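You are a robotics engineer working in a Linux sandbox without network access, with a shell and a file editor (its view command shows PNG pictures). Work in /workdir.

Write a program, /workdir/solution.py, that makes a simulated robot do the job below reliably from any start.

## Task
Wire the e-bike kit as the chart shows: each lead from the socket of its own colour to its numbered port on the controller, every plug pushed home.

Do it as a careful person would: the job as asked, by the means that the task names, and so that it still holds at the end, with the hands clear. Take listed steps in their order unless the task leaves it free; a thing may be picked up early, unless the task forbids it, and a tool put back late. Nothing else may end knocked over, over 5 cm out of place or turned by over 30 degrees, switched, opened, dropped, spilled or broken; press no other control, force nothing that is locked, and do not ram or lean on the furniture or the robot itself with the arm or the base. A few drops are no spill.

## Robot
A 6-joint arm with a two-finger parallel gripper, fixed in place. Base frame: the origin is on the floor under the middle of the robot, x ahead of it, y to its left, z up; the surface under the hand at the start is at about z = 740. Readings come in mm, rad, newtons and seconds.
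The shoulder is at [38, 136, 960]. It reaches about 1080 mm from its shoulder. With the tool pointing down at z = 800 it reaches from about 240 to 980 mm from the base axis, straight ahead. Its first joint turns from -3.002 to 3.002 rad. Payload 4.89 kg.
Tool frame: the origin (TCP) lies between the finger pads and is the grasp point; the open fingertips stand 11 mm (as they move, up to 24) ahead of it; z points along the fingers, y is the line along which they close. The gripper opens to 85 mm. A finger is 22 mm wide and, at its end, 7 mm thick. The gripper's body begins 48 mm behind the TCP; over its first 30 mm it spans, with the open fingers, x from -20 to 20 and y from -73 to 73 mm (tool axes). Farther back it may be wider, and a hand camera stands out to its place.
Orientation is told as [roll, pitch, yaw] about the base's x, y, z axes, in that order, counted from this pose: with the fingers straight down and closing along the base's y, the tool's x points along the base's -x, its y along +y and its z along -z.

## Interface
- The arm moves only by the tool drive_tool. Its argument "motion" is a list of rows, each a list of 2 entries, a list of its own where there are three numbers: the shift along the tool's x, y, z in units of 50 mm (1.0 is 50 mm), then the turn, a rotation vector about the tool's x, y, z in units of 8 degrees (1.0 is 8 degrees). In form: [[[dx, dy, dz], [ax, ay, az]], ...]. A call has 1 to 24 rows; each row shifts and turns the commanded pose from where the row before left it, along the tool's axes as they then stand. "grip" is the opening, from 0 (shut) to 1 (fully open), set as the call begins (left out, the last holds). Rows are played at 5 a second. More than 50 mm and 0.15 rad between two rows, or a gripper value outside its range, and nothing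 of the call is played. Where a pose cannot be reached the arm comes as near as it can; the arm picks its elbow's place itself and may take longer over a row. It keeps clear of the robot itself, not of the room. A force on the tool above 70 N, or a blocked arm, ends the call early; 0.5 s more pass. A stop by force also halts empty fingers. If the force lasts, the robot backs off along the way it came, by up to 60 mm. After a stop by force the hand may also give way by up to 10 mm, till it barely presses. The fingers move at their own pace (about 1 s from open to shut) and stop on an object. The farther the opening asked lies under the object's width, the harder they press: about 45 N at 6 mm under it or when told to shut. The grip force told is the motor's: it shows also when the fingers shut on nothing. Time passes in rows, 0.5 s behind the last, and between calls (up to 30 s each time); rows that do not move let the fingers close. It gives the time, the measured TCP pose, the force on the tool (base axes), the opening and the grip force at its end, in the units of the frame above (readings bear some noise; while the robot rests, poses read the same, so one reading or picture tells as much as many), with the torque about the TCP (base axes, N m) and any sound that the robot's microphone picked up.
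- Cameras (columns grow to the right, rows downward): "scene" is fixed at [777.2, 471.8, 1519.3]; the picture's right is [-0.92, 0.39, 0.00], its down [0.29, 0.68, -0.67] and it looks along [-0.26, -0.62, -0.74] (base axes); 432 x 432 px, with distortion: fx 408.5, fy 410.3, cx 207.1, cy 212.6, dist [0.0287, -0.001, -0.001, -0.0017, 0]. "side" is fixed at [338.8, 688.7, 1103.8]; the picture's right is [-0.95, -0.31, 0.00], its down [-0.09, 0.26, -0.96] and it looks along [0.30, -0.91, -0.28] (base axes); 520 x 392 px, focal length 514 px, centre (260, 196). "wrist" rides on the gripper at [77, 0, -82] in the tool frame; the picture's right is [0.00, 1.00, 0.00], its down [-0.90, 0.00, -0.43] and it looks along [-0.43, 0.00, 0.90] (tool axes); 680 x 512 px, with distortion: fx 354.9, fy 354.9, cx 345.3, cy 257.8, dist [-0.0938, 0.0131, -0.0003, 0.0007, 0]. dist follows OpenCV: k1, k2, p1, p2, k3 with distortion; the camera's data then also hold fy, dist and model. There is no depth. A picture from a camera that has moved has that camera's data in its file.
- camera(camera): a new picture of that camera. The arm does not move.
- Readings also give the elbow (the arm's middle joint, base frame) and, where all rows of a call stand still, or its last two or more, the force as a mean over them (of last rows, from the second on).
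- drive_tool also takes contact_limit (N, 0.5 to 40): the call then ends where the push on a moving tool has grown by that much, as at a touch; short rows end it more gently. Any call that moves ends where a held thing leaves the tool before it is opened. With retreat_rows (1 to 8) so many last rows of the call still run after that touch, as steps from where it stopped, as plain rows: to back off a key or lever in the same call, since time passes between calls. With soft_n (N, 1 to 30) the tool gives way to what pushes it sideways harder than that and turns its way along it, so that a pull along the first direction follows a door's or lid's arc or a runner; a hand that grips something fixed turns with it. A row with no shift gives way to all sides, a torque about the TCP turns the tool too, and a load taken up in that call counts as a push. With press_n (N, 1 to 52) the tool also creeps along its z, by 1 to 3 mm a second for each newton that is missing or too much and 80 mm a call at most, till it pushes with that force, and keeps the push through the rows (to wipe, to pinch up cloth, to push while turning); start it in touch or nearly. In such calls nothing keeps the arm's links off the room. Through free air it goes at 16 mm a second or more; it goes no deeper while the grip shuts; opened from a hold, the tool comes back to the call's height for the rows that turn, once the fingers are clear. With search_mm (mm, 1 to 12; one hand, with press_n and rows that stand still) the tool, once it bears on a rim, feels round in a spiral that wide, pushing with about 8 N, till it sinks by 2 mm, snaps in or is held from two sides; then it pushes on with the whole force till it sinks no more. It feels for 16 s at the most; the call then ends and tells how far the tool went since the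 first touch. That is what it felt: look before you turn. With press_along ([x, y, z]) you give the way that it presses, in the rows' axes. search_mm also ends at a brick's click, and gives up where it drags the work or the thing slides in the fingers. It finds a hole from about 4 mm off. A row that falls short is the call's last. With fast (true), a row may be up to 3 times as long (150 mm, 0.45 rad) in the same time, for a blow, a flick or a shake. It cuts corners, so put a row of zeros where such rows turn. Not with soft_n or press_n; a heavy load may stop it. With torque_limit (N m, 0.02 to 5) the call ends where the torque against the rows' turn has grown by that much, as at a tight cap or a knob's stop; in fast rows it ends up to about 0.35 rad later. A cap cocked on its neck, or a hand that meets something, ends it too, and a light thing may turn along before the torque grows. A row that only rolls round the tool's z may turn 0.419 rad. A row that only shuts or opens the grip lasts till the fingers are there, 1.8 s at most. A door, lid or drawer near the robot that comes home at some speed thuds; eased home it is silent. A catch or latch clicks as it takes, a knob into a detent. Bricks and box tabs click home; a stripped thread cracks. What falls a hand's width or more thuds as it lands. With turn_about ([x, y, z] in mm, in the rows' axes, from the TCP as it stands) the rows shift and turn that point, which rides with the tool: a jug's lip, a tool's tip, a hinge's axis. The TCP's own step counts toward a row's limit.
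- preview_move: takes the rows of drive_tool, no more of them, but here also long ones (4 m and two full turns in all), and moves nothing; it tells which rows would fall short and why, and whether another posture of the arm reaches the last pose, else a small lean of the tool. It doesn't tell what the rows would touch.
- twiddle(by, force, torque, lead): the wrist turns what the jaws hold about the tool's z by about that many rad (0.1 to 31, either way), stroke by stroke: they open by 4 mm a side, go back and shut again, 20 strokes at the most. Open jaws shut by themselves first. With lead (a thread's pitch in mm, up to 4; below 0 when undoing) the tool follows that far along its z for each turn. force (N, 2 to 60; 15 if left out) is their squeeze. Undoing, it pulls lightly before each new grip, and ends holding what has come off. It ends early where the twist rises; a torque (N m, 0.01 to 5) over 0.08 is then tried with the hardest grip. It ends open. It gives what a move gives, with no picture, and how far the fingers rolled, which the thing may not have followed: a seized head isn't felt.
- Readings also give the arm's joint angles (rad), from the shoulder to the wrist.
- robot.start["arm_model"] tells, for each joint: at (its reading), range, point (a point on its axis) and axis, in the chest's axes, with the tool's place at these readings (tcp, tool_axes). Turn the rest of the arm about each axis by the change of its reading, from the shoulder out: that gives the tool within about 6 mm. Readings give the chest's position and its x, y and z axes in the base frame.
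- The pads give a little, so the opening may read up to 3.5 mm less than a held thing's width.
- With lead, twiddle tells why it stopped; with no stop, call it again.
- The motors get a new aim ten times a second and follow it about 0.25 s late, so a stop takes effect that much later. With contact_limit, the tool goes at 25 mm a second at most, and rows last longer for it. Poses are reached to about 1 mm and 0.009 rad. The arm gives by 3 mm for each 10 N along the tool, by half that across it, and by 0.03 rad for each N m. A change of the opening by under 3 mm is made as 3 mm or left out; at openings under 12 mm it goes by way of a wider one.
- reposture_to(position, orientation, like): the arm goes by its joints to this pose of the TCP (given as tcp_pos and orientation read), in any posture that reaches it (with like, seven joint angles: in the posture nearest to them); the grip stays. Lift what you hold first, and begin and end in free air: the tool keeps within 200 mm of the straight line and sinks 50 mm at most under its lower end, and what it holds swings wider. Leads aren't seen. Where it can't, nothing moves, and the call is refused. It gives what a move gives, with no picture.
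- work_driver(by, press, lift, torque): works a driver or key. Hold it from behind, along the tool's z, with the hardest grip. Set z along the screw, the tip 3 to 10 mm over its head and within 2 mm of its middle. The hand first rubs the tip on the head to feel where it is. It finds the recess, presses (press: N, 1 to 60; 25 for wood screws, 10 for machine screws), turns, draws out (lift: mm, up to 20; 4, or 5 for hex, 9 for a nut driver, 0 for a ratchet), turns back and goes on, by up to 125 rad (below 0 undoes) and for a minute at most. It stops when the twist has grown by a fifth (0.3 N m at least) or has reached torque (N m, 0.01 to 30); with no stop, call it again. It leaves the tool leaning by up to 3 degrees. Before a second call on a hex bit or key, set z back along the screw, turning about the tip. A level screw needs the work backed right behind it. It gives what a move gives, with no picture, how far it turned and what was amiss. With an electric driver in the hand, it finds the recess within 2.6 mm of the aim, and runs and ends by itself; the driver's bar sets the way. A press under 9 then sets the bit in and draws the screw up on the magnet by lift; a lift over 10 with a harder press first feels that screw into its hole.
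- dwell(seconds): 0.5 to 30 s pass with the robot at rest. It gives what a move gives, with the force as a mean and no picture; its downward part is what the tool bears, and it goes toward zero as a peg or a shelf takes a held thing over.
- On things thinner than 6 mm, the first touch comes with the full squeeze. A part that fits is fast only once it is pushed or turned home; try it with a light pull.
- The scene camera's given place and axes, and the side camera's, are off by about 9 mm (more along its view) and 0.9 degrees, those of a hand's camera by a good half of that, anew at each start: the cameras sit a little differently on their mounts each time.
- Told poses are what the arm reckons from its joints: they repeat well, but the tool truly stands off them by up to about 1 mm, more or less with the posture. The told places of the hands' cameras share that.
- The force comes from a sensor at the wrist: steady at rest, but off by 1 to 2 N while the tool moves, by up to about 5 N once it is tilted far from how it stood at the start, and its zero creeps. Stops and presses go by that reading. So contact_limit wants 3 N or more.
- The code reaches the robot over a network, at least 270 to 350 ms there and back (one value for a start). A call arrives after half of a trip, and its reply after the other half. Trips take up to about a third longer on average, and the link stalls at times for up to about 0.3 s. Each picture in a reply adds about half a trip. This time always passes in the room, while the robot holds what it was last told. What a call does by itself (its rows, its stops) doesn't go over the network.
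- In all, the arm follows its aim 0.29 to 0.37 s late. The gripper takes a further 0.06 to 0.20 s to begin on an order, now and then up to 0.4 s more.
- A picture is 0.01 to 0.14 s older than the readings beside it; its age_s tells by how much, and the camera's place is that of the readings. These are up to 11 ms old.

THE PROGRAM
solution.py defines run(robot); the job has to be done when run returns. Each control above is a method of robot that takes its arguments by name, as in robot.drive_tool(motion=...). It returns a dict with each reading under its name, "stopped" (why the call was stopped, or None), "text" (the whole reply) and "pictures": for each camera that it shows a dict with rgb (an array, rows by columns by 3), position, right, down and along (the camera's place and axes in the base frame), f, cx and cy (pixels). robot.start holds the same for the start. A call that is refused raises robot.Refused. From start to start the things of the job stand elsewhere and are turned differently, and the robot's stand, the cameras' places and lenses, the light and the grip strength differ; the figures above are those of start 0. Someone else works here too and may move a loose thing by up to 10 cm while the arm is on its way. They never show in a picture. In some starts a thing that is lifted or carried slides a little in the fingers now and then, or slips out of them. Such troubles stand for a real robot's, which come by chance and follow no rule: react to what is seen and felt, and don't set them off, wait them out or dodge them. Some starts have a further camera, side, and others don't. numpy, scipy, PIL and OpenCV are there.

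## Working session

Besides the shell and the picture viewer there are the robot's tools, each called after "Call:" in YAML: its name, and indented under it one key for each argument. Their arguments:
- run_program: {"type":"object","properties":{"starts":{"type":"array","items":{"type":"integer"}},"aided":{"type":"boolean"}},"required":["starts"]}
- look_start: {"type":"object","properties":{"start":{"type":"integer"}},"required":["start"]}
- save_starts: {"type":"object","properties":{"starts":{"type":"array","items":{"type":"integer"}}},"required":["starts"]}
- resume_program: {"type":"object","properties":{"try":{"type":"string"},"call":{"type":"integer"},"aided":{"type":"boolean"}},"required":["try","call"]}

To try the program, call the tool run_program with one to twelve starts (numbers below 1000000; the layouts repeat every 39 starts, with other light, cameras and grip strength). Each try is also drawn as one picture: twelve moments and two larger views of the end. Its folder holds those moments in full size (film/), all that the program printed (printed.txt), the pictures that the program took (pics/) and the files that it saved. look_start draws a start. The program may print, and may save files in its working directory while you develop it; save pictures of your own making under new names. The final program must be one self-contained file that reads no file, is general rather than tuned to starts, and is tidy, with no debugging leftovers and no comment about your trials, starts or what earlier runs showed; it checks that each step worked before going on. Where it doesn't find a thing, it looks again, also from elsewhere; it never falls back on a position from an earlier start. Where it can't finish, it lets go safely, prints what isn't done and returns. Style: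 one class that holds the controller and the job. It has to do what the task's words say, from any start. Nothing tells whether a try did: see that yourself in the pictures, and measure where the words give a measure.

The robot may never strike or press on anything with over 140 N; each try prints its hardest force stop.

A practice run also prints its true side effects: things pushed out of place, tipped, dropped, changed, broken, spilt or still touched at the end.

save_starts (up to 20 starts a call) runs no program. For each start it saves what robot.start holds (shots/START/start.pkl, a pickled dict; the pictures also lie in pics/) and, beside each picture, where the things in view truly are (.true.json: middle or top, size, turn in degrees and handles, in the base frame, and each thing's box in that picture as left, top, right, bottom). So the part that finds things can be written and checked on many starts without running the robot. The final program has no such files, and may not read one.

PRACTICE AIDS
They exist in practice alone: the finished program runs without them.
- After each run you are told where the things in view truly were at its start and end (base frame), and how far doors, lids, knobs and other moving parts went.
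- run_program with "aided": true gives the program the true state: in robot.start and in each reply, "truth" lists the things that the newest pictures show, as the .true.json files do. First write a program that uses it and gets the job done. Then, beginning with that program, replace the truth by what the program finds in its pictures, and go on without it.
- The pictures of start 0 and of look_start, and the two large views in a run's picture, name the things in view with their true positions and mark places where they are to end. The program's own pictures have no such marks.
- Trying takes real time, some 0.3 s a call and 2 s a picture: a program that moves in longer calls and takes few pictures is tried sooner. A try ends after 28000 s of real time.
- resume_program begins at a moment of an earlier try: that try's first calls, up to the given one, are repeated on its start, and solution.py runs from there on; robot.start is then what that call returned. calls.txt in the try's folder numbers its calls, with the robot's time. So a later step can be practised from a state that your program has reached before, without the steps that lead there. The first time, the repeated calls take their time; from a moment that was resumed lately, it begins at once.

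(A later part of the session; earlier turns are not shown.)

View /workdir/dev/m.png

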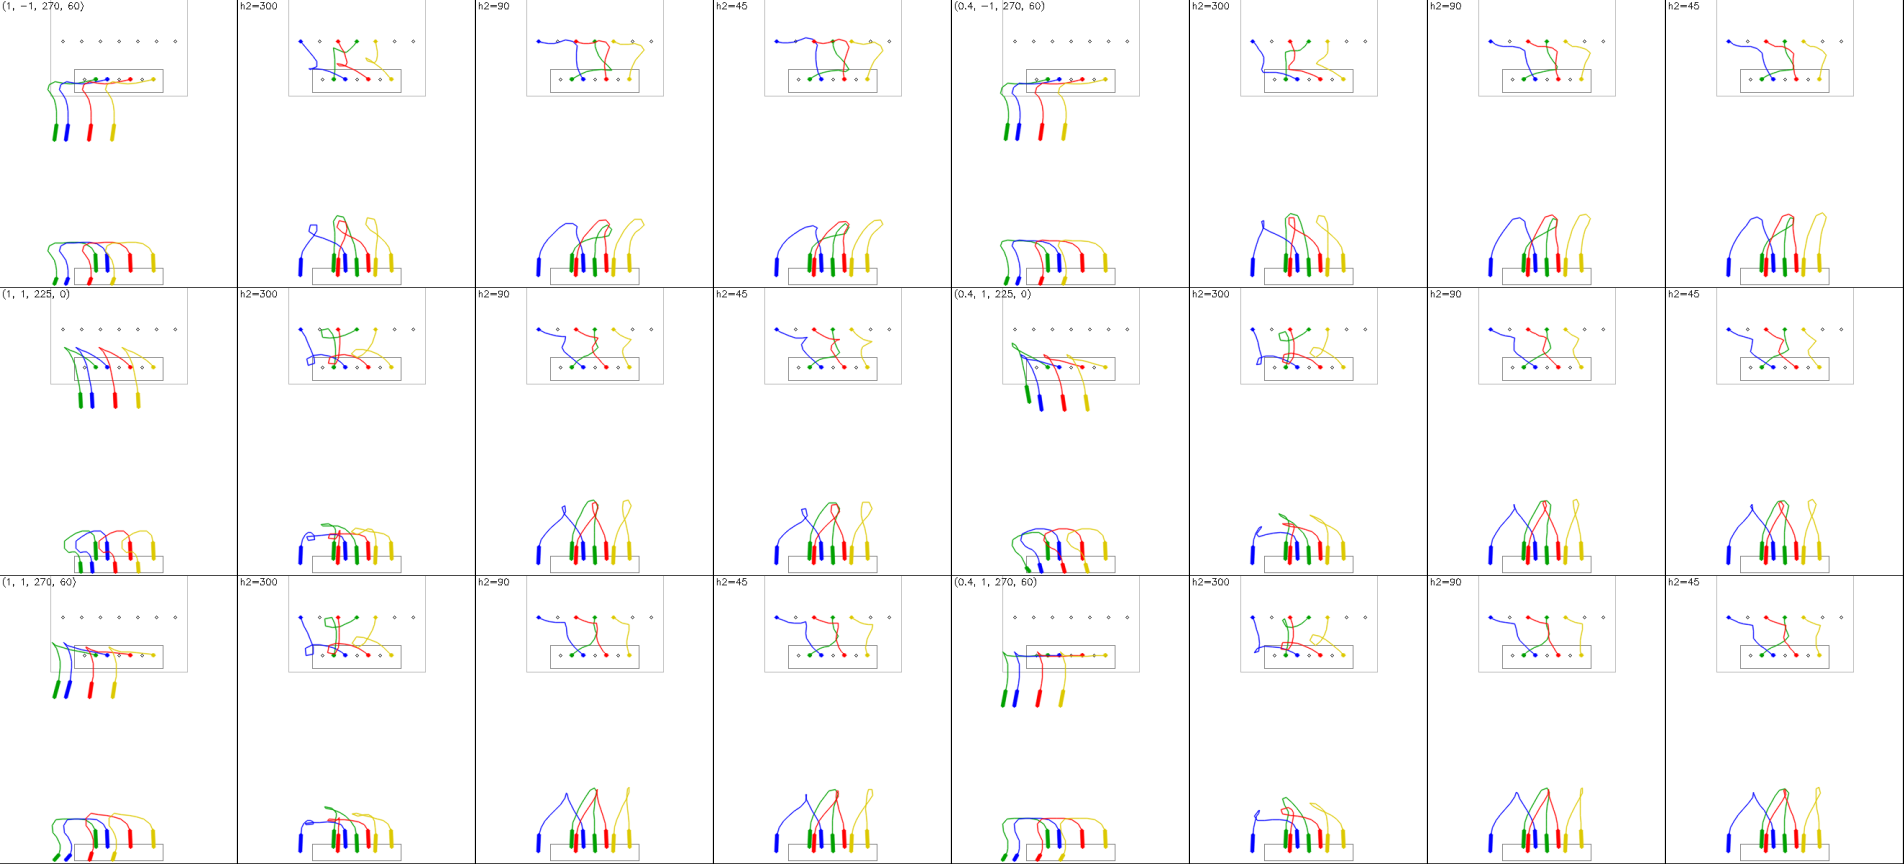

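```bash
cd /workdir && ls && wc -l src/* && cat src/a_geo.py
```

```text
dev
pics
runs
shots
solution.py
src
start0
  190 src/a_geo.py
   39 src/b_chart.py
  148 src/b_see.py
   55 src/c_arm.py
  457 src/d_job.py
  889 total
import itertools
from types import SimpleNamespace

import cv2
import numpy as np
from scipy import ndimage
from scipy.optimize import least_squares, linear_sum_assignment
from scipy.spatial.transform import Rotation

# The kit, in mm. Its frame lies on the table under the middle port: x towards the sockets, z up.
PORTS = np.array([[0.0, 96.0 - 32.0 * i, 46.0] for i in range(7)])
SOCKETS = np.array([[105.0, 156.0 - 52.0 * i, 34.0] for i in range(7)])
HOLES = np.vstack([PORTS, SOCKETS])
FITTINGS = np.array([
    [(-47, -190, 0), (283, 190, 12)],       # board
    [(-37, -123, 0), (29, 123, 46)],        # controller
    [(91, -170, 0), (119, 170, 34)],        # sockets
    [(155, -178, 0), (195, 75, 30)],        # rear light and sensors
    [(226, -192, 0), (266, 192, 84)],       # handlebar
    [(216, -14, 60), (276, 28, 112)],       # lamp
    [(214, 68, 60), (266, 138, 99)],        # display
    [(186, 155, 52), (230, 240, 74)],       # brake lever
    *[[(281 + 25 * i, -220, 0), (470, 220, 43 * (i + 1))] for i in range(6)]], float)   # leaning chart
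UP = np.array([0.0, 0.0, 1.0])
PLUG_RADIUS, PLUG_HALF = 5.5, 24.0
SEAT = 10.0     # how deep a plug's tip sits when it is home
HANG = 335.0    # the hand's height at which a held lead hangs clear of the table

# The hand, in mm in the tool's frame.
HAND_DOWN = np.diag([-1.0, 1.0, -1.0])
EYE = np.array([77.0, 0.0, -82.0])
FINGER_END, FINGER_HALF = 23.5, 11.0
SLANT = 35.0    # degrees between the fingers and a plug that is held for plugging in
HAND_BALLS = np.array([(86, 12, -97, 20), (86, -12, -97, 20), (55, 0, -110, 16), (-35, 15, -97, 22), (-35, -15, -97, 22),
                       (0, 0, -115, 45), (0, 0, -170, 44), (0, 42, -62, 22), (0, -42, -62, 22), (0, 0, -70, 26),
                       (0, 35, -35, 18), (0, -35, -35, 18), (0, 13, -10, 12), (0, -13, -10, 12)], float)


# ---------------------------------------------------------------- geometry

def turn(axis, degrees):
    return Rotation.from_euler(axis, degrees, degrees=True).as_matrix()


def unit(v):
    return v / np.maximum(np.linalg.norm(v, axis=-1, keepdims=True), 1e-9)


def wrap(degrees):
    return (degrees + 180.0) % 360.0 - 180.0


def direction(heading, pitch=0.0):
    """Unit vector of a heading about z and a pitch below the level, in degrees."""
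    h, p = np.radians(heading), np.radians(pitch)
    return np.array([np.cos(h) * np.cos(p), np.sin(h) * np.cos(p), -np.sin(p)])


def hand_axes(heading, tilt, roll=0.0):
    """Tool axes with the camera's side towards `heading` and the fingers swung that way by `tilt`."""
    return turn("ZYX", [heading + 180.0, tilt, roll]) @ HAND_DOWN


def pose_with(point, at, heading, tilt, roll=0.0):
    """The pose (x, y, z, heading, tilt, roll) that brings a point of the tool's frame to `at`."""
    return np.r_[at - hand_axes(heading, tilt, roll) @ point, heading, tilt, roll]


def shifted(pose, by):
    return np.r_[pose[:3] + by, pose[3:]]


def box(x, y, z):
    return np.array([x, y, z], float).T


def corners(bounds):
    return np.array(list(itertools.product(*bounds.T)))


def placed(frame, points):
    """Points of a frame (x, y, z, yaw) in the axes that the frame is given in."""
    return np.asarray(points, float) @ turn("z", frame[3]).T + frame[:3]


def level_grid(low, high, z, step=1.0):
    x, y = np.meshgrid(np.arange(low[0], high[0], step), np.arange(low[1], high[1], step), indexing="ij")
    return np.stack([x, y, np.full_like(x, z)], axis=-1)


# ---------------------------------------------------------------- pictures

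def make_view(picture, mount, frame=np.zeros(4)):
    """A picture with its camera, corrected by `mount` (shift, turn) and expressed in `frame`."""
    u, _, vt = np.linalg.svd(np.array([picture["right"], picture["down"], picture["along"]]).T)
    axes, back = u @ vt, turn("z", -frame[3])
    return SimpleNamespace(
        picture=picture, rgb=picture["rgb"],
        eye=back @ (np.array(picture["position"]) + axes @ mount[:3] - frame[:3]),
        axes=back @ axes @ Rotation.from_rotvec(mount[3:]).as_matrix(),
        focal=np.array([picture["f"], picture.get("fy", picture["f"])]),
        centre=np.array([picture["cx"], picture["cy"]]),
        dist=np.array(picture.get("dist", np.zeros(5)), float))


def project(view, points):
    q = (points - view.eye) @ view.axes
    depth = np.maximum(q[..., 2], 1.0)
    x, y = np.clip(q[..., 0] / depth, -3, 3), np.clip(q[..., 1] / depth, -3, 3)
    k1, k2, p1, p2, k3 = view.dist
    r2 = np.minimum(x * x + y * y, 2.5)
    gain = 1 + r2 * (k1 + r2 * (k2 + r2 * k3))
    u = x * gain + 2 * p1 * x * y + p2 * (r2 + 2 * x * x)
    v = y * gain + 2 * p2 * x * y + p1 * (r2 + 2 * y * y)
    return np.stack([u, v], axis=-1) * view.focal + view.centre


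def sample(view, image, points):
    """The image's values where a 2-D array of points shows in the view; zero outside of it."""
    return cv2.remap(np.asarray(image, np.float32), project(view, points).astype(np.float32), None, cv2.INTER_LINEAR)


def peaks(score, floor, size):
    cells = np.argwhere((score == ndimage.maximum_filter(score, size)) & (score > floor))
    return cells[np.argsort(-score[tuple(cells.T)])]


# ---------------------------------------------------------------- the board

def dark_spots(view, grid, dark, light):
    """How much darker than all around it a ring of radii `dark` is, at each point of a 1 mm grid."""
    level = np.log(sample(view, view.rgb.max(axis=2), grid) + 8.0)
    x, y = np.mgrid[-15:16, -15:16]
    radius, sector = np.hypot(x, y), (np.degrees(np.arctan2(y, x)) % 360) // 60

    def mean(mask):
        return cv2.filter2D(level, -1, (mask / mask.sum()).astype(np.float32))

    around = [mean((radius >= light[0]) & (radius <= light[1]) & (sector == k)) for k in range(6)]
    return np.clip(np.min(around, axis=0) - mean((radius >= dark[0]) & (radius <= dark[1])), 0, 0.6)


def find_board(view, low, high, table_z, yaws):
    """The frame (x, y, z, yaw) at which the pattern of holes fits the picture best, or None."""
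    ports = dark_spots(view, level_grid(low, high, table_z + PORTS[0, 2]), (4.5, 8), (10.5, 13))
    sockets = dark_spots(view, level_grid(low, high, table_z + SOCKETS[0, 2]), (0, 2.5), (6, 10))
    seeds = peaks(ports, 0.25, 15)[:150]
    maps = np.array([ndimage.maximum_filter(m, 5) + 0.2 * m for m in (ports, sockets)])
    best, best_score = None, 3.5
    for yaw, port in itertools.product(yaws, PORTS if len(seeds) else []):
        offsets = (HOLES - port) @ turn("z", yaw).T
        cells = np.clip(np.round(seeds[:, None] + offsets[:, :2]).astype(int), 0, np.array(ports.shape) - 1)
        scores = maps[np.arange(14) // 7, cells[..., 0], cells[..., 1]].sum(axis=1)
        if scores.max() > best_score:
            best_score = scores.max()
            best = np.r_[low + seeds[scores.argmax()] + offsets[3, :2], table_z, yaw]
    return best


def centre_hole(view, hole, is_port):
    """The middle of the round mark near `hole`, on that hole's level, or None if it doesn't show whole."""
    radius = 9.0 if is_port else 3.4
    angles = np.linspace(0, 2 * np.pi, 36, endpoint=False)
    spokes = np.stack([np.cos(angles), np.sin(angles), 0 * angles], axis=1)
    level = np.log(view.rgb.max(axis=2) + 20.0)
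    hole = np.array(hole, float)
    for reach in (3.3, 2.5, 1.8):
        radii = np.arange(radius - reach, radius + reach, 0.05)
        profile = sample(view, level, hole + spokes[:, None] * radii[:, None])
        slope = ndimage.gaussian_filter1d(profile, 10, axis=1, order=1, mode="nearest")
        edge = radii[slope.argmax(axis=1)]
        design, weight = np.c_[spokes[:, :2], np.ones(36)], np.ones(36)
        for _ in range(6):
            circle = np.linalg.lstsq(design * weight[:, None], edge * weight, rcond=None)[0]
            miss = np.abs(design @ circle - edge)
            weight = 1 / np.hypot(1, miss / 0.3)
        hole[:2] += circle[:2]
    whole = (miss < 0.4).mean() > 0.75 and abs(circle[2] - radius) < 0.8 and np.hypot(*circle[:2]) < 0.4
    return hole if whole and np.median(slope.max(axis=1)) > 0.004 else None


def calibrate(sightings, frame):
    """The hand camera's mounting error and the board's frame from (picture, hole numbers, pixels) sightings."""
    def misses(x):
        pixels = [(project(make_view(picture, x[:6], x[6:]), HOLES[ids]) - seen).ravel()
                  for picture, ids, seen in sightings]
        return np.concatenate(pixels + [x[:3] / 12.0, x[3:6] / 0.02])

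    fit = least_squares(misses, np.r_[np.zeros(6), frame], loss="soft_l1", f_scale=0.6, x_scale="jac")
    return fit.x[:6], fit.x[6:], np.sqrt(np.mean(fit.fun ** 2))
```

```bash
cd /workdir && cat src/d_job.py
```

```text
class Setback(Exception):
    """A step did not work out; the job goes on from a fresh look."""


class Wiring:
    """Drives the robot through the job. All poses and points are in the kit's frame once that is found."""

    def __init__(self, robot):
        self.robot = robot
        self.arm = arm_build(robot.start)
        self.frame, self.mount = np.zeros(4), np.zeros(6)
        self.obstacles = np.array([box((-2e3, 2e3), (-2e3, 2e3), (0, 740))])
        self.reading = robot.start
        self.aim = self.pose()
        self.palette = None
        self.chart = None       # for each lead, counted like the sockets, its port
        self.seen = {}          # for each lead, its loose plugs as they were last seen
        self.filled = set()     # the holes with a plug pushed home
        self.held = None        # the held plug's tip and its axis's angle from z towards x, in the tool's frame

    # ------------------------------------------------------------ moving

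    def pose(self):
        """The measured pose."""
        back = turn("z", -self.frame[3])
        yaw, tilt, roll = Rotation.from_euler("xyz", self.reading["orientation"]).as_euler("ZYX", degrees=True)
        return self.unwound(np.r_[back @ (self.reading["tcp_pos"] - self.frame[:3]), yaw + 180 - self.frame[3], tilt, roll])

    def posture(self, pose):
        return arm_posture(self.arm, placed(self.frame, pose[:3]), hand_axes(pose[3] + self.frame[3], *pose[4:]))

    def unwound(self, pose):
        """The pose with its heading counted the way that the last joint turns to it."""
        posture = self.posture(pose)
        near = 180 + posture.swing - posture.roll - self.frame[3]
        return np.r_[pose[:3], near + wrap(pose[3] - near), pose[4:]]

    def gap(self, pose):
        """How far the hand and wrist, the fingertips apart, keep from all that is fixed."""
        joints = (self.posture(pose).joints - self.frame[:3]) @ turn("z", self.frame[3])
        balls = np.vstack([np.c_[pose[:3] + HAND_BALLS[:, :3] @ hand_axes(*pose[3:]).T, HAND_BALLS[:, 3]],
                           np.c_[joints, np.full(3, 66)]])
        plugs = [[HOLES[hole] - [5, 5, 0], HOLES[hole] + [5, 5, 40]] for hole in self.filled]
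        return clearance(balls, np.array([*self.obstacles, *plugs]))

    def feasible(self, pose, margin=4.0):
        posture = self.posture(pose)
        return (posture.spare > 6 and posture.out > 150 and abs(posture.roll) < self.arm.roll - 5
                and self.gap(pose) > margin)

    def drawn_in(self, pose):
        """The pose, moved level towards the arm's root as far as its reach needs."""
        for _ in range(40):
            posture = self.posture(pose)
            if posture.spare > 12:
                break
            pose = shifted(pose, -8 * direction(posture.swing - self.frame[3]))
        return pose

    def path(self, poses, step=45.0, turn_step=7.5):
        path = [self.aim]
        for pose in poses:
            path += poses_between(path[-1], self.unwound(pose), step, turn_step)
        return path

    def playable(self, poses):
        rows = motion_rows(self.path(poses, 200, 40))
        return not self.robot.preview_move(motion=rows[:24]).get("would fall short")

    def move(self, *poses, step=45.0, still=0, **options):
        """Goes through the poses. Returns whether a touch, if one is asked for, ended the move."""
        path = self.path(poses, step)
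        path += path[-1:] * still
        for first in range(0, len(path) - 1, 24):
            part = path[first:first + 25]
            self.reading = self.robot.drive_tool(motion=motion_rows(part), **options)
            off = self.pose() - part[-1]
            if self.reading["stopped"] or np.linalg.norm(off[:3]) > 20 or np.linalg.norm(off[3:]) > 5:
                self.aim = self.pose()
                if "contact_limit" in options and self.reading["stopped"]:
                    return True
                raise Setback(self.reading["stopped"] or "the arm fell short of its aim")
            self.aim = part[-1]
        return False

    def route(self, goal, lowest):
        """Poses that lead to the goal clear of everything, crossing at `lowest` or higher; None without any."""
        for height in (lowest, lowest + 70, lowest + 140):
            ends = [shifted(pose, max(height - pose[2], 0) * UP) for pose in (self.aim, self.unwound(goal))]
            poses = [self.drawn_in(pose) for pose in [ends[0]] + poses_between(*ends, 180, 60)] + [goal]
            if all(self.gap(pose) > 2 for pose in self.path(poses)[2:]) and self.playable(poses):
                return poses
        return None

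    def travel(self, goals, lowest=230.0, **options):
        """Goes to the first of the goals that can be reached, and returns it."""
        for goal in itertools.islice(filter(self.feasible, goals), 12):
            poses = self.route(goal, lowest)
            if poses:
                self.move(*poses, **options)
                return goal
        raise Setback("no way leads there")

    # ------------------------------------------------------------ looking

    def picture(self):
        """A picture of the hand camera, with the camera's place reckoned from the tool's."""
        axes = Rotation.from_euler("xyz", self.reading["orientation"]).as_matrix() @ HAND_DOWN
        return dict(self.robot.camera(camera="wrist")["pictures"]["wrist"], position=self.reading["tcp_pos"] + axes @ EYE)

    def view(self):
        view = make_view(self.picture(), self.mount, self.frame)
        view.pose = self.pose()
        return view

    @staticmethod
    def look_poses(target, distance, heading, tilt):
        """Poses that show the target a little above the picture's middle, the nearest to the wish first."""
        changes = sorted(itertools.product(range(-180, 180, 20), range(-40, 31, 10)), key=lambda c: abs(c[0]) + 3 * abs(c[1]))
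        point = EYE + distance * turn("y", -17.5) @ UP
        return [pose_with(point, target, heading + swing, tilt + lean) for swing, lean in changes]

    def look(self, target, distance, heading, tilt, lowest=230.0):
        self.travel(self.look_poses(target, distance, heading, tilt), lowest, grip=1, still=2)
        return self.view()

    def find_kit(self):
        """Finds the board, and from its holes the error in the hand camera's mounting."""
        for spot in ([680, -140], [680, 200], [600, -400], [450, 0], [850, 0]):
            view = self.look(np.r_[spot, 760], 480, 180, 10)
            frame = find_board(view, np.array(spot) - [330, 460], np.array(spot) + [330, 460], 740, np.arange(-40, 41))
            if frame is not None:
                break
        else:
            raise Setback("the board is not in sight")
        self.adopt(frame)
        sightings = []
        for distance, heading, tilt in [(300, 180, 20), (190, 180, 0), (260, 90, 20), (230, 40, 10), (260, 270, 20)]:
            picture = self.look([45, 0, 40], distance, heading, tilt, lowest=0).picture
            view = make_view(picture, self.mount)
            near = find_board(view, frame[:2] - [140, 240], frame[:2] + [240, 240], frame[2], frame[3] + np.arange(-2, 2.1, 0.5))
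            if near is not None:
                found = {i: centre_hole(view, hole, i < 7) for i, hole in enumerate(placed(near, HOLES))}
                found = {i: hole for i, hole in found.items() if hole is not None}
                if len(found) > 4:
                    sightings.append((picture, list(found), project(view, np.array(list(found.values())))))
            if len(sightings) > 1:
                self.mount, frame, miss = calibrate(sightings, frame)
        if len(sightings) < 3 or miss > 1:
            raise Setback("the board's holes cannot be measured")
        self.adopt(frame)
        views = [make_view(picture, self.mount, frame) for picture, _, _ in sightings]
        self.palette = read_palette(views)
        return views

    def adopt(self, frame):
        self.frame = frame
        self.aim = self.pose()
        self.obstacles = np.array([*FITTINGS, box((-2e3, 2e3), (-2e3, 2e3), (-50, 0)),
                                   box((-2e3, 2e3), (-2e3, -535), (0, 2e3)), box((470, 2e3), (-2e3, 2e3), (0, 2e3))])

    def lead_map(self, view, lead):
        """The lead's colour map without the open fingers and the fixed things of that colour."""
        likeness = colour_map(view, self.palette, lead)
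        socket = np.array([SOCKETS[lead] - [15, 15, 23], SOCKETS[lead] + [15, 15, 1]])
        shapes = [corners(bounds) for bounds in (FITTINGS if lead == self.palette.pale else [socket, FITTINGS[3], *FITTINGS[8:]])]
        shapes += [view.pose[:3] + corners(box((-14, 14), (40 * side, 80 * side), (-40, 13))) @ hand_axes(*view.pose[3:]).T
                   for side in (-1, 1)]
        for shape in shapes:
            blank_out(view, likeness, shape)
        return likeness

    def learn_chart(self, views):
        labels = port_labels(views)
        if labels is None:
            raise Setback("the ports' numbers cannot be read")
        for y, distance, tilt in [(-90, 300, -25), (-150, 260, -15), (-30, 350, -20)]:
            self.chart = read_chart(self.look([360, y, 170], distance, 180, tilt), labels, self.palette)
            if self.chart is not None:
                return
        raise Setback("the chart cannot be read")

    def holes(self, lead):
        return [self.chart[lead], 7 + lead]

    def anchor(self, lead):
        """The hole that already holds one end of the lead, or None."""
        return next((hole for hole in self.holes(lead) if hole in self.filled), None)

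    def inspect(self, lead, near, heading, lowest):
        """The lead's loose plugs around a place, from two pictures taken side by side across `heading`."""
        def aside(pose, by):
            return shifted(pose, by * direction(pose[3] + 90))

        firsts = (aside(pose, 65) for pose in self.look_poses(near, 215, heading, 15)
                  if self.feasible(pose) and self.feasible(aside(pose, -65)))
        first = self.travel(firsts, lowest, grip=1, still=2)
        views = [self.view()]
        self.move(aside(first, -130), still=2)
        views.append(self.view())
        maps = np.array([[self.lead_map(view, any_lead) for any_lead in range(7)] for view in views])
        plugs = [plug for plug in find_plugs(views, maps[:, lead], near - 100, near + 100) if plug.score > 0.68
                 and not any(np.linalg.norm(plug.centre - HOLES[hole] - 14 * UP) < 12 for hole in self.filled)]
        for plug in plugs:
            plug.lanes = {back: finger_lanes(plug, views, maps.max(axis=1), (-back - 11, -back + 11)) for back in (3, -9, 12)}
            plug.skew = abs(wrap(2 * (plug.heading - first[3]))) / 2
            plug.flat = plug.centre[2] < 8.5 and abs(plug.pitch) < 6
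            if plug.flat:
                plug.centre[2], plug.pitch, plug.axis = PLUG_RADIUS, 0.0, direction(plug.heading)
        return plugs

    def guesses(self, lead):
        """Places and headings at which to inspect for the lead: the last known first, then from looking around."""
        if lead in self.seen:
            yield self.seen.pop(lead)
        spots = [(60, 320), (60, -340), (-160, 0), (-130, 330), (-130, -340), (230, 330), (200, -340)]
        if self.anchor(lead) is not None:
            spots = [(-130, HOLES[self.anchor(lead), 1]), (50, 150), (50, -150)]
        for spot in spots:
            view = self.look([*spot, 0], 430, 180, 10)
            for other in range(7):
                if other == lead or self.anchor(other) is None:
                    plugs = find_plugs([view], [self.lead_map(view, other)], np.array([-330, -600]), np.array([400, 650]))
                    if plugs and plugs[0].score > 0.66:
                        self.seen[other] = (plugs[0].centre, plugs[0].heading)
            if lead in self.seen:
                yield self.seen.pop(lead)

    def locate(self, lead):
        """The lead's loose plugs, the one to take first in front."""
        for near, heading in self.guesses(lead):
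            plugs = self.inspect(lead, near, heading, 230)
            if plugs and (np.linalg.norm(plugs[0].centre - near) > 70 or (plugs[0].skew > 30 and not plugs[0].flat)):
                plugs = self.inspect(lead, plugs[0].centre, plugs[0].heading, 200) or plugs
            if plugs:
                plugs = plugs[:2 if self.anchor(lead) is None else 1]
                middle = np.mean([plug.centre for plug in plugs], axis=0)
                self.seen[lead] = (middle, plugs[0].heading)
                # Taken by its left plug, a lead curls away from the board once that plug is in its port.
                return sorted(plugs, key=lambda plug: (middle - plug.centre) @ direction(plug.heading + 90))
        raise Setback("the lead is not in sight")

    # ------------------------------------------------------------ taking and laying down

    def fit_headings(self, hole, held):
        """The headings at which the hand has room to push a plug so held into the hole, the best first."""
        liked = 270 if hole < 7 else 315
        poses = [pose_with(held.tip, HOLES[hole] - SEAT * UP, heading, -held.angle)
                 for heading in sorted(range(0, 360, 5), key=lambda heading: abs(heading - liked))]
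        return [pose[3] for margin in (9, 3) for pose in poses if self.feasible(pose, margin)]

    @staticmethod
    def slanted_grasp(plug):
        """The pose and opening that take the plug from behind, so that the hand can push it into a hole."""
        up = direction(plug.heading, plug.pitch - 90)
        spot = plug.centre - 3 * plug.axis
        depth = min(9.0, spot[2] / max(up[2], 0.1))
        return pose_with([-FINGER_HALF, 0, FINGER_END], spot - depth * up, plug.heading, 90 - SLANT - plug.pitch), 19.0

    @staticmethod
    def upright_grasps(plugs):
        """Poses and openings that take one of the plugs from above, just to move it, the surest first."""
        grasps = []
        for (rank, plug), flip, skew, tilt, roll in itertools.product(
                enumerate(plugs), (0, 180), (0, -15, 15, -30, 30), (0, -15, 15, -30, 30), (0, -6, 6, -12, 12)):
            back = min(plug.lanes, key=lambda key: plug.lanes[key].sum())
            left, right = np.minimum(plug.lanes[back], 25) + 1.5 + abs(skew) / 4
            heading = plug.heading + flip + skew
            axes = hand_axes(heading, tilt, roll)
            point = np.array([-FINGER_HALF * tilt / 40, 0, FINGER_END])
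            ends = corners(box((-FINGER_HALF, FINGER_HALF), np.array([-1, 1]) * (left + right + 14) / 2, [FINGER_END] * 2))
            spot = plug.centre - back * plug.axis + (left - right) / 2 * direction(plug.heading + 90)
            spot[2] = max(spot[2] - 7, ((point - ends) @ axes[2]).max())
            cost = rank + flip / 90 + abs(skew) / 3 + abs(tilt) / 8 + abs(roll) + plug.lanes[back].sum()
            grasps.append((cost, plug, pose_with(point, spot, heading, tilt, roll), left + right))
        return [grasp[1:] for grasp in sorted(grasps, key=lambda grasp: grasp[0])]

    def approach(self, pose):
        """The poses that lead down to a grasp, or None."""
        above = self.drawn_in(shifted(pose, 50 * UP))
        poses = self.route(above, 0) if self.feasible(pose) and self.feasible(above) else None
        return poses + [shifted(pose, 16 * UP)] if poses and self.playable(poses + [pose]) else None

    def take(self, plug, pose, opening, approach, least_depth):
        self.move(*approach, step=35, grip=opening / 85, still=2)
        self.aim = self.pose()
        touched = self.move(shifted(pose, -3 * UP * plug.flat), step=1.5, contact_limit=3.5)
        high = self.pose()[2] - pose[2]
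        if touched and high > least_depth:
            raise Setback("the fingers met something beside the plug")
        self.move(self.aim, grip=0, still=2)
        if self.reading["opening"] < 7:
            raise Setback("the fingers missed the plug")
        pose = self.pose()
        axes = hand_axes(*pose[3:])
        x, _, z = plug.axis @ axes
        centre = (plug.centre + (plug.flat and high < 1.5) * high * UP - pose[:3]) @ axes * [1, 0, 1]
        self.held = SimpleNamespace(tip=centre + PLUG_HALF * unit(np.array([x, 0, z])), angle=np.degrees(np.arctan2(x, z)))
        self.move(self.drawn_in(shifted(self.aim, 50 * UP)), step=15)

    def holding_pose(self, tip, heading, pitch):
        """The pose that brings the held plug's tip to a place, with the plug at that heading and pitch."""
        side = np.sign(self.held.angle)
        return pose_with(self.held.tip, tip, heading + 90 - 90 * side, side * (90 - pitch) - self.held.angle)

    def hoist(self, x, y, heading):
        """Lifts the whole lead off the table and carries it round the board to a place in front of it."""
        start = self.aim
        top = self.drawn_in(np.r_[start[:2], HANG, start[3], 10, 0])
        poses = [top, np.r_[x, y, HANG, heading, 10, 0]]
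        if start[0] > -100:
            poses.insert(1, np.r_[-130, np.sign(start[1]) * max(abs(top[1]), 270), HANG, (top[3] + heading) / 2, 10, 0])
        if not self.playable(poses):
            raise Setback("no way leads round the board")
        self.move(*poses, step=30, still=3)

    def lay_down(self, lead):
        """Puts the held plug on the table in front of the board, where it can be taken afresh."""
        anchor = self.anchor(lead)
        if anchor is None:
            others = [place for other, (place, _) in self.seen.items() if other != lead and self.anchor(other) is None]
            spots = [np.array([x, y, PLUG_RADIUS]) for y in (-60, -120, 0) for x in (-130, -190)]
            tip = max(spots, key=lambda spot: min([160] + [np.linalg.norm(spot + [0, 90, 0] - place) for place in others]))
            heading, pitch = 270, 0
            pose = self.holding_pose(tip, heading, pitch)
            if np.linalg.norm(self.aim[:2] - pose[:2]) > 30:
                self.hoist(tip[0], tip[1] + 40, pose[3])
            self.move(shifted(pose, 25 * UP), step=25)
        else:
            tip, heading, pitch = np.array([-165 + HOLES[anchor, 0] / 2, HOLES[anchor, 1] + 80, 5]), 185, 22
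            pose = self.holding_pose(tip, heading, pitch)
            self.travel([shifted(pose, 25 * UP)], step=25)
        self.move(pose, step=3, contact_limit=4)
        self.seen[lead] = (tip - PLUG_HALF * direction(heading, pitch), heading)
        self.let_go()

    def let_go(self):
        self.held = None
        self.move(self.aim, grip=min(self.reading["opening"] + 9, 85) / 85, still=1)
        self.move(self.drawn_in(shifted(self.aim, -80 * hand_axes(*self.aim[3:])[:, 2])), step=15)

    # ------------------------------------------------------------ plugging in

    def carry(self, lead, hole, heading):
        """Brings the held plug to just above the hole."""
        goal = pose_with(self.held.tip, HOLES[hole], heading, -self.held.angle)
        anchor = self.anchor(lead)
        if anchor is None:
            x, y = -190, HOLES[hole, 1] + 60
            self.hoist(x, y, heading)
            poses = [np.r_[x, y, 275, heading, 20, 0], np.r_[(x + goal[0]) / 2, (y + goal[1]) / 2, 175, heading, 5, 0]]
        else:
            start = self.aim
            poses = [np.r_[(start[0] + HOLES[anchor, 0]) / 2, HOLES[anchor, 1], 240, start[3], 40, 0],
                     np.r_[40, (HOLES[anchor, 1] + goal[1]) / 2, 260, heading, 25, 0],
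                     shifted(goal, 120 * UP + 30 * direction(heading))]
        poses += [shifted(goal, 45 * UP), shifted(goal, 16 * UP)]
        if not self.playable(poses):
            raise Setback("no way leads to the hole")
        self.move(*poses, step=20, still=2)

    def plug_in(self, lead, hole, heading):
        goal = pose_with(self.held.tip, HOLES[hole], heading, -self.held.angle)
        self.aim = self.pose()
        self.move(shifted(goal, 4 * UP), still=2)
        self.aim = self.pose()
        zero = self.reading["wrist_force"][2]

        def sink(depth):
            self.move(shifted(spot, -depth * UP), step=2, still=2)
            return goal[2] - self.pose()[2], self.reading["wrist_force"][2] - zero

        for off in (0, 2.5, -2.5, 5, -5):
            spot = shifted(goal, off * direction(heading))
            self.move(shifted(spot, 4 * UP))
            curve = [sink(2)]
            d = 2
            while curve[-1][1] < 7 and d < 12:
                d += 2
                curve.append(sink(d))
            self.say("probe", off, np.array(curve).ravel())
            if len(curve) > 1 and curve[-1][0] - curve[-2][0] > 0.6:
                curve = []
                snap = False
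                while (not curve or curve[-1][1] < 19) and d < 26:
                    d += 2
                    curve.append(sink(d))
                    if "snap" in self.reading["text"]:
                        snap = d
                self.say("push", snap, np.array(curve).ravel())
                self.say("ease", np.array(sink(curve[-1][0])), self.tr(lead))
                if snap:
                    self.filled.add(hole)
                    self.seen[lead] = (HOLES[hole] * [1, 1, 0] + [-145, 90, 12], 187)
                    return self.let_go()
                self.move(shifted(spot, 30 * UP), step=5)
                break
            self.move(shifted(spot, 4 * UP))
        raise Setback("the plug did not go in")

    # ------------------------------------------------------------ the job

    def advance(self, lead):
        """Plugs in one end of the lead, or moves that end to where it can be taken for that."""
        hole = next(hole for hole in self.holes(lead) if hole not in self.filled)
        plugs = self.locate(lead)
        plug = plugs[0]
        pose, opening = self.slanted_grasp(plug)
        approach = (not plug.flat or plug.lanes[3].max() < 10) and self.approach(pose)
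        if approach:
            self.take(plug, pose, opening, approach, 2 if plug.flat else 5.5)
            headings = self.fit_headings(hole, self.held)
            if not headings:
                raise Setback("the hand has no room at the hole")
            self.carry(lead, hole, headings[0])
            self.plug_in(lead, hole, headings[0])
            return
        grasps = (grasp for grasp in self.upright_grasps(plugs) if self.feasible(grasp[1]))
        for plug, pose, opening in itertools.islice(grasps, 15):
            approach = self.approach(pose)
            if approach:
                self.take(plug, pose, opening, approach, 6)
                self.lay_down(lead)
                return
        raise Setback("the plug is out of reach")

    def recover(self, lead):
        """Frees the hand after a setback."""
        try:
            if self.held and self.reading["opening"] > 7:
                self.move(self.drawn_in(shifted(self.aim, 40 * UP)), step=10)
                self.lay_down(lead)
                return
        except (Setback, self.robot.Refused) as setback:
            print("could not lay the plug down:", setback)
        try:
            self.let_go()
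        except (Setback, self.robot.Refused) as setback:
            print("could not draw the hand back:", setback)

    def wire(self, lead):
        for _ in range(9):
            if self.filled.issuperset(self.holes(lead)):
                return
            try:
                self.advance(lead)
            except (Setback, self.robot.Refused) as setback:
                print(f"lead for port {self.chart[lead] + 1}: {setback}")
                self.recover(lead)

    def work(self):
        self.learn_chart(self.find_kit())
        for lead in np.argsort(self.chart):
            self.wire(lead)
        self.look([45, 0, 60], 380, 180, 20)
```

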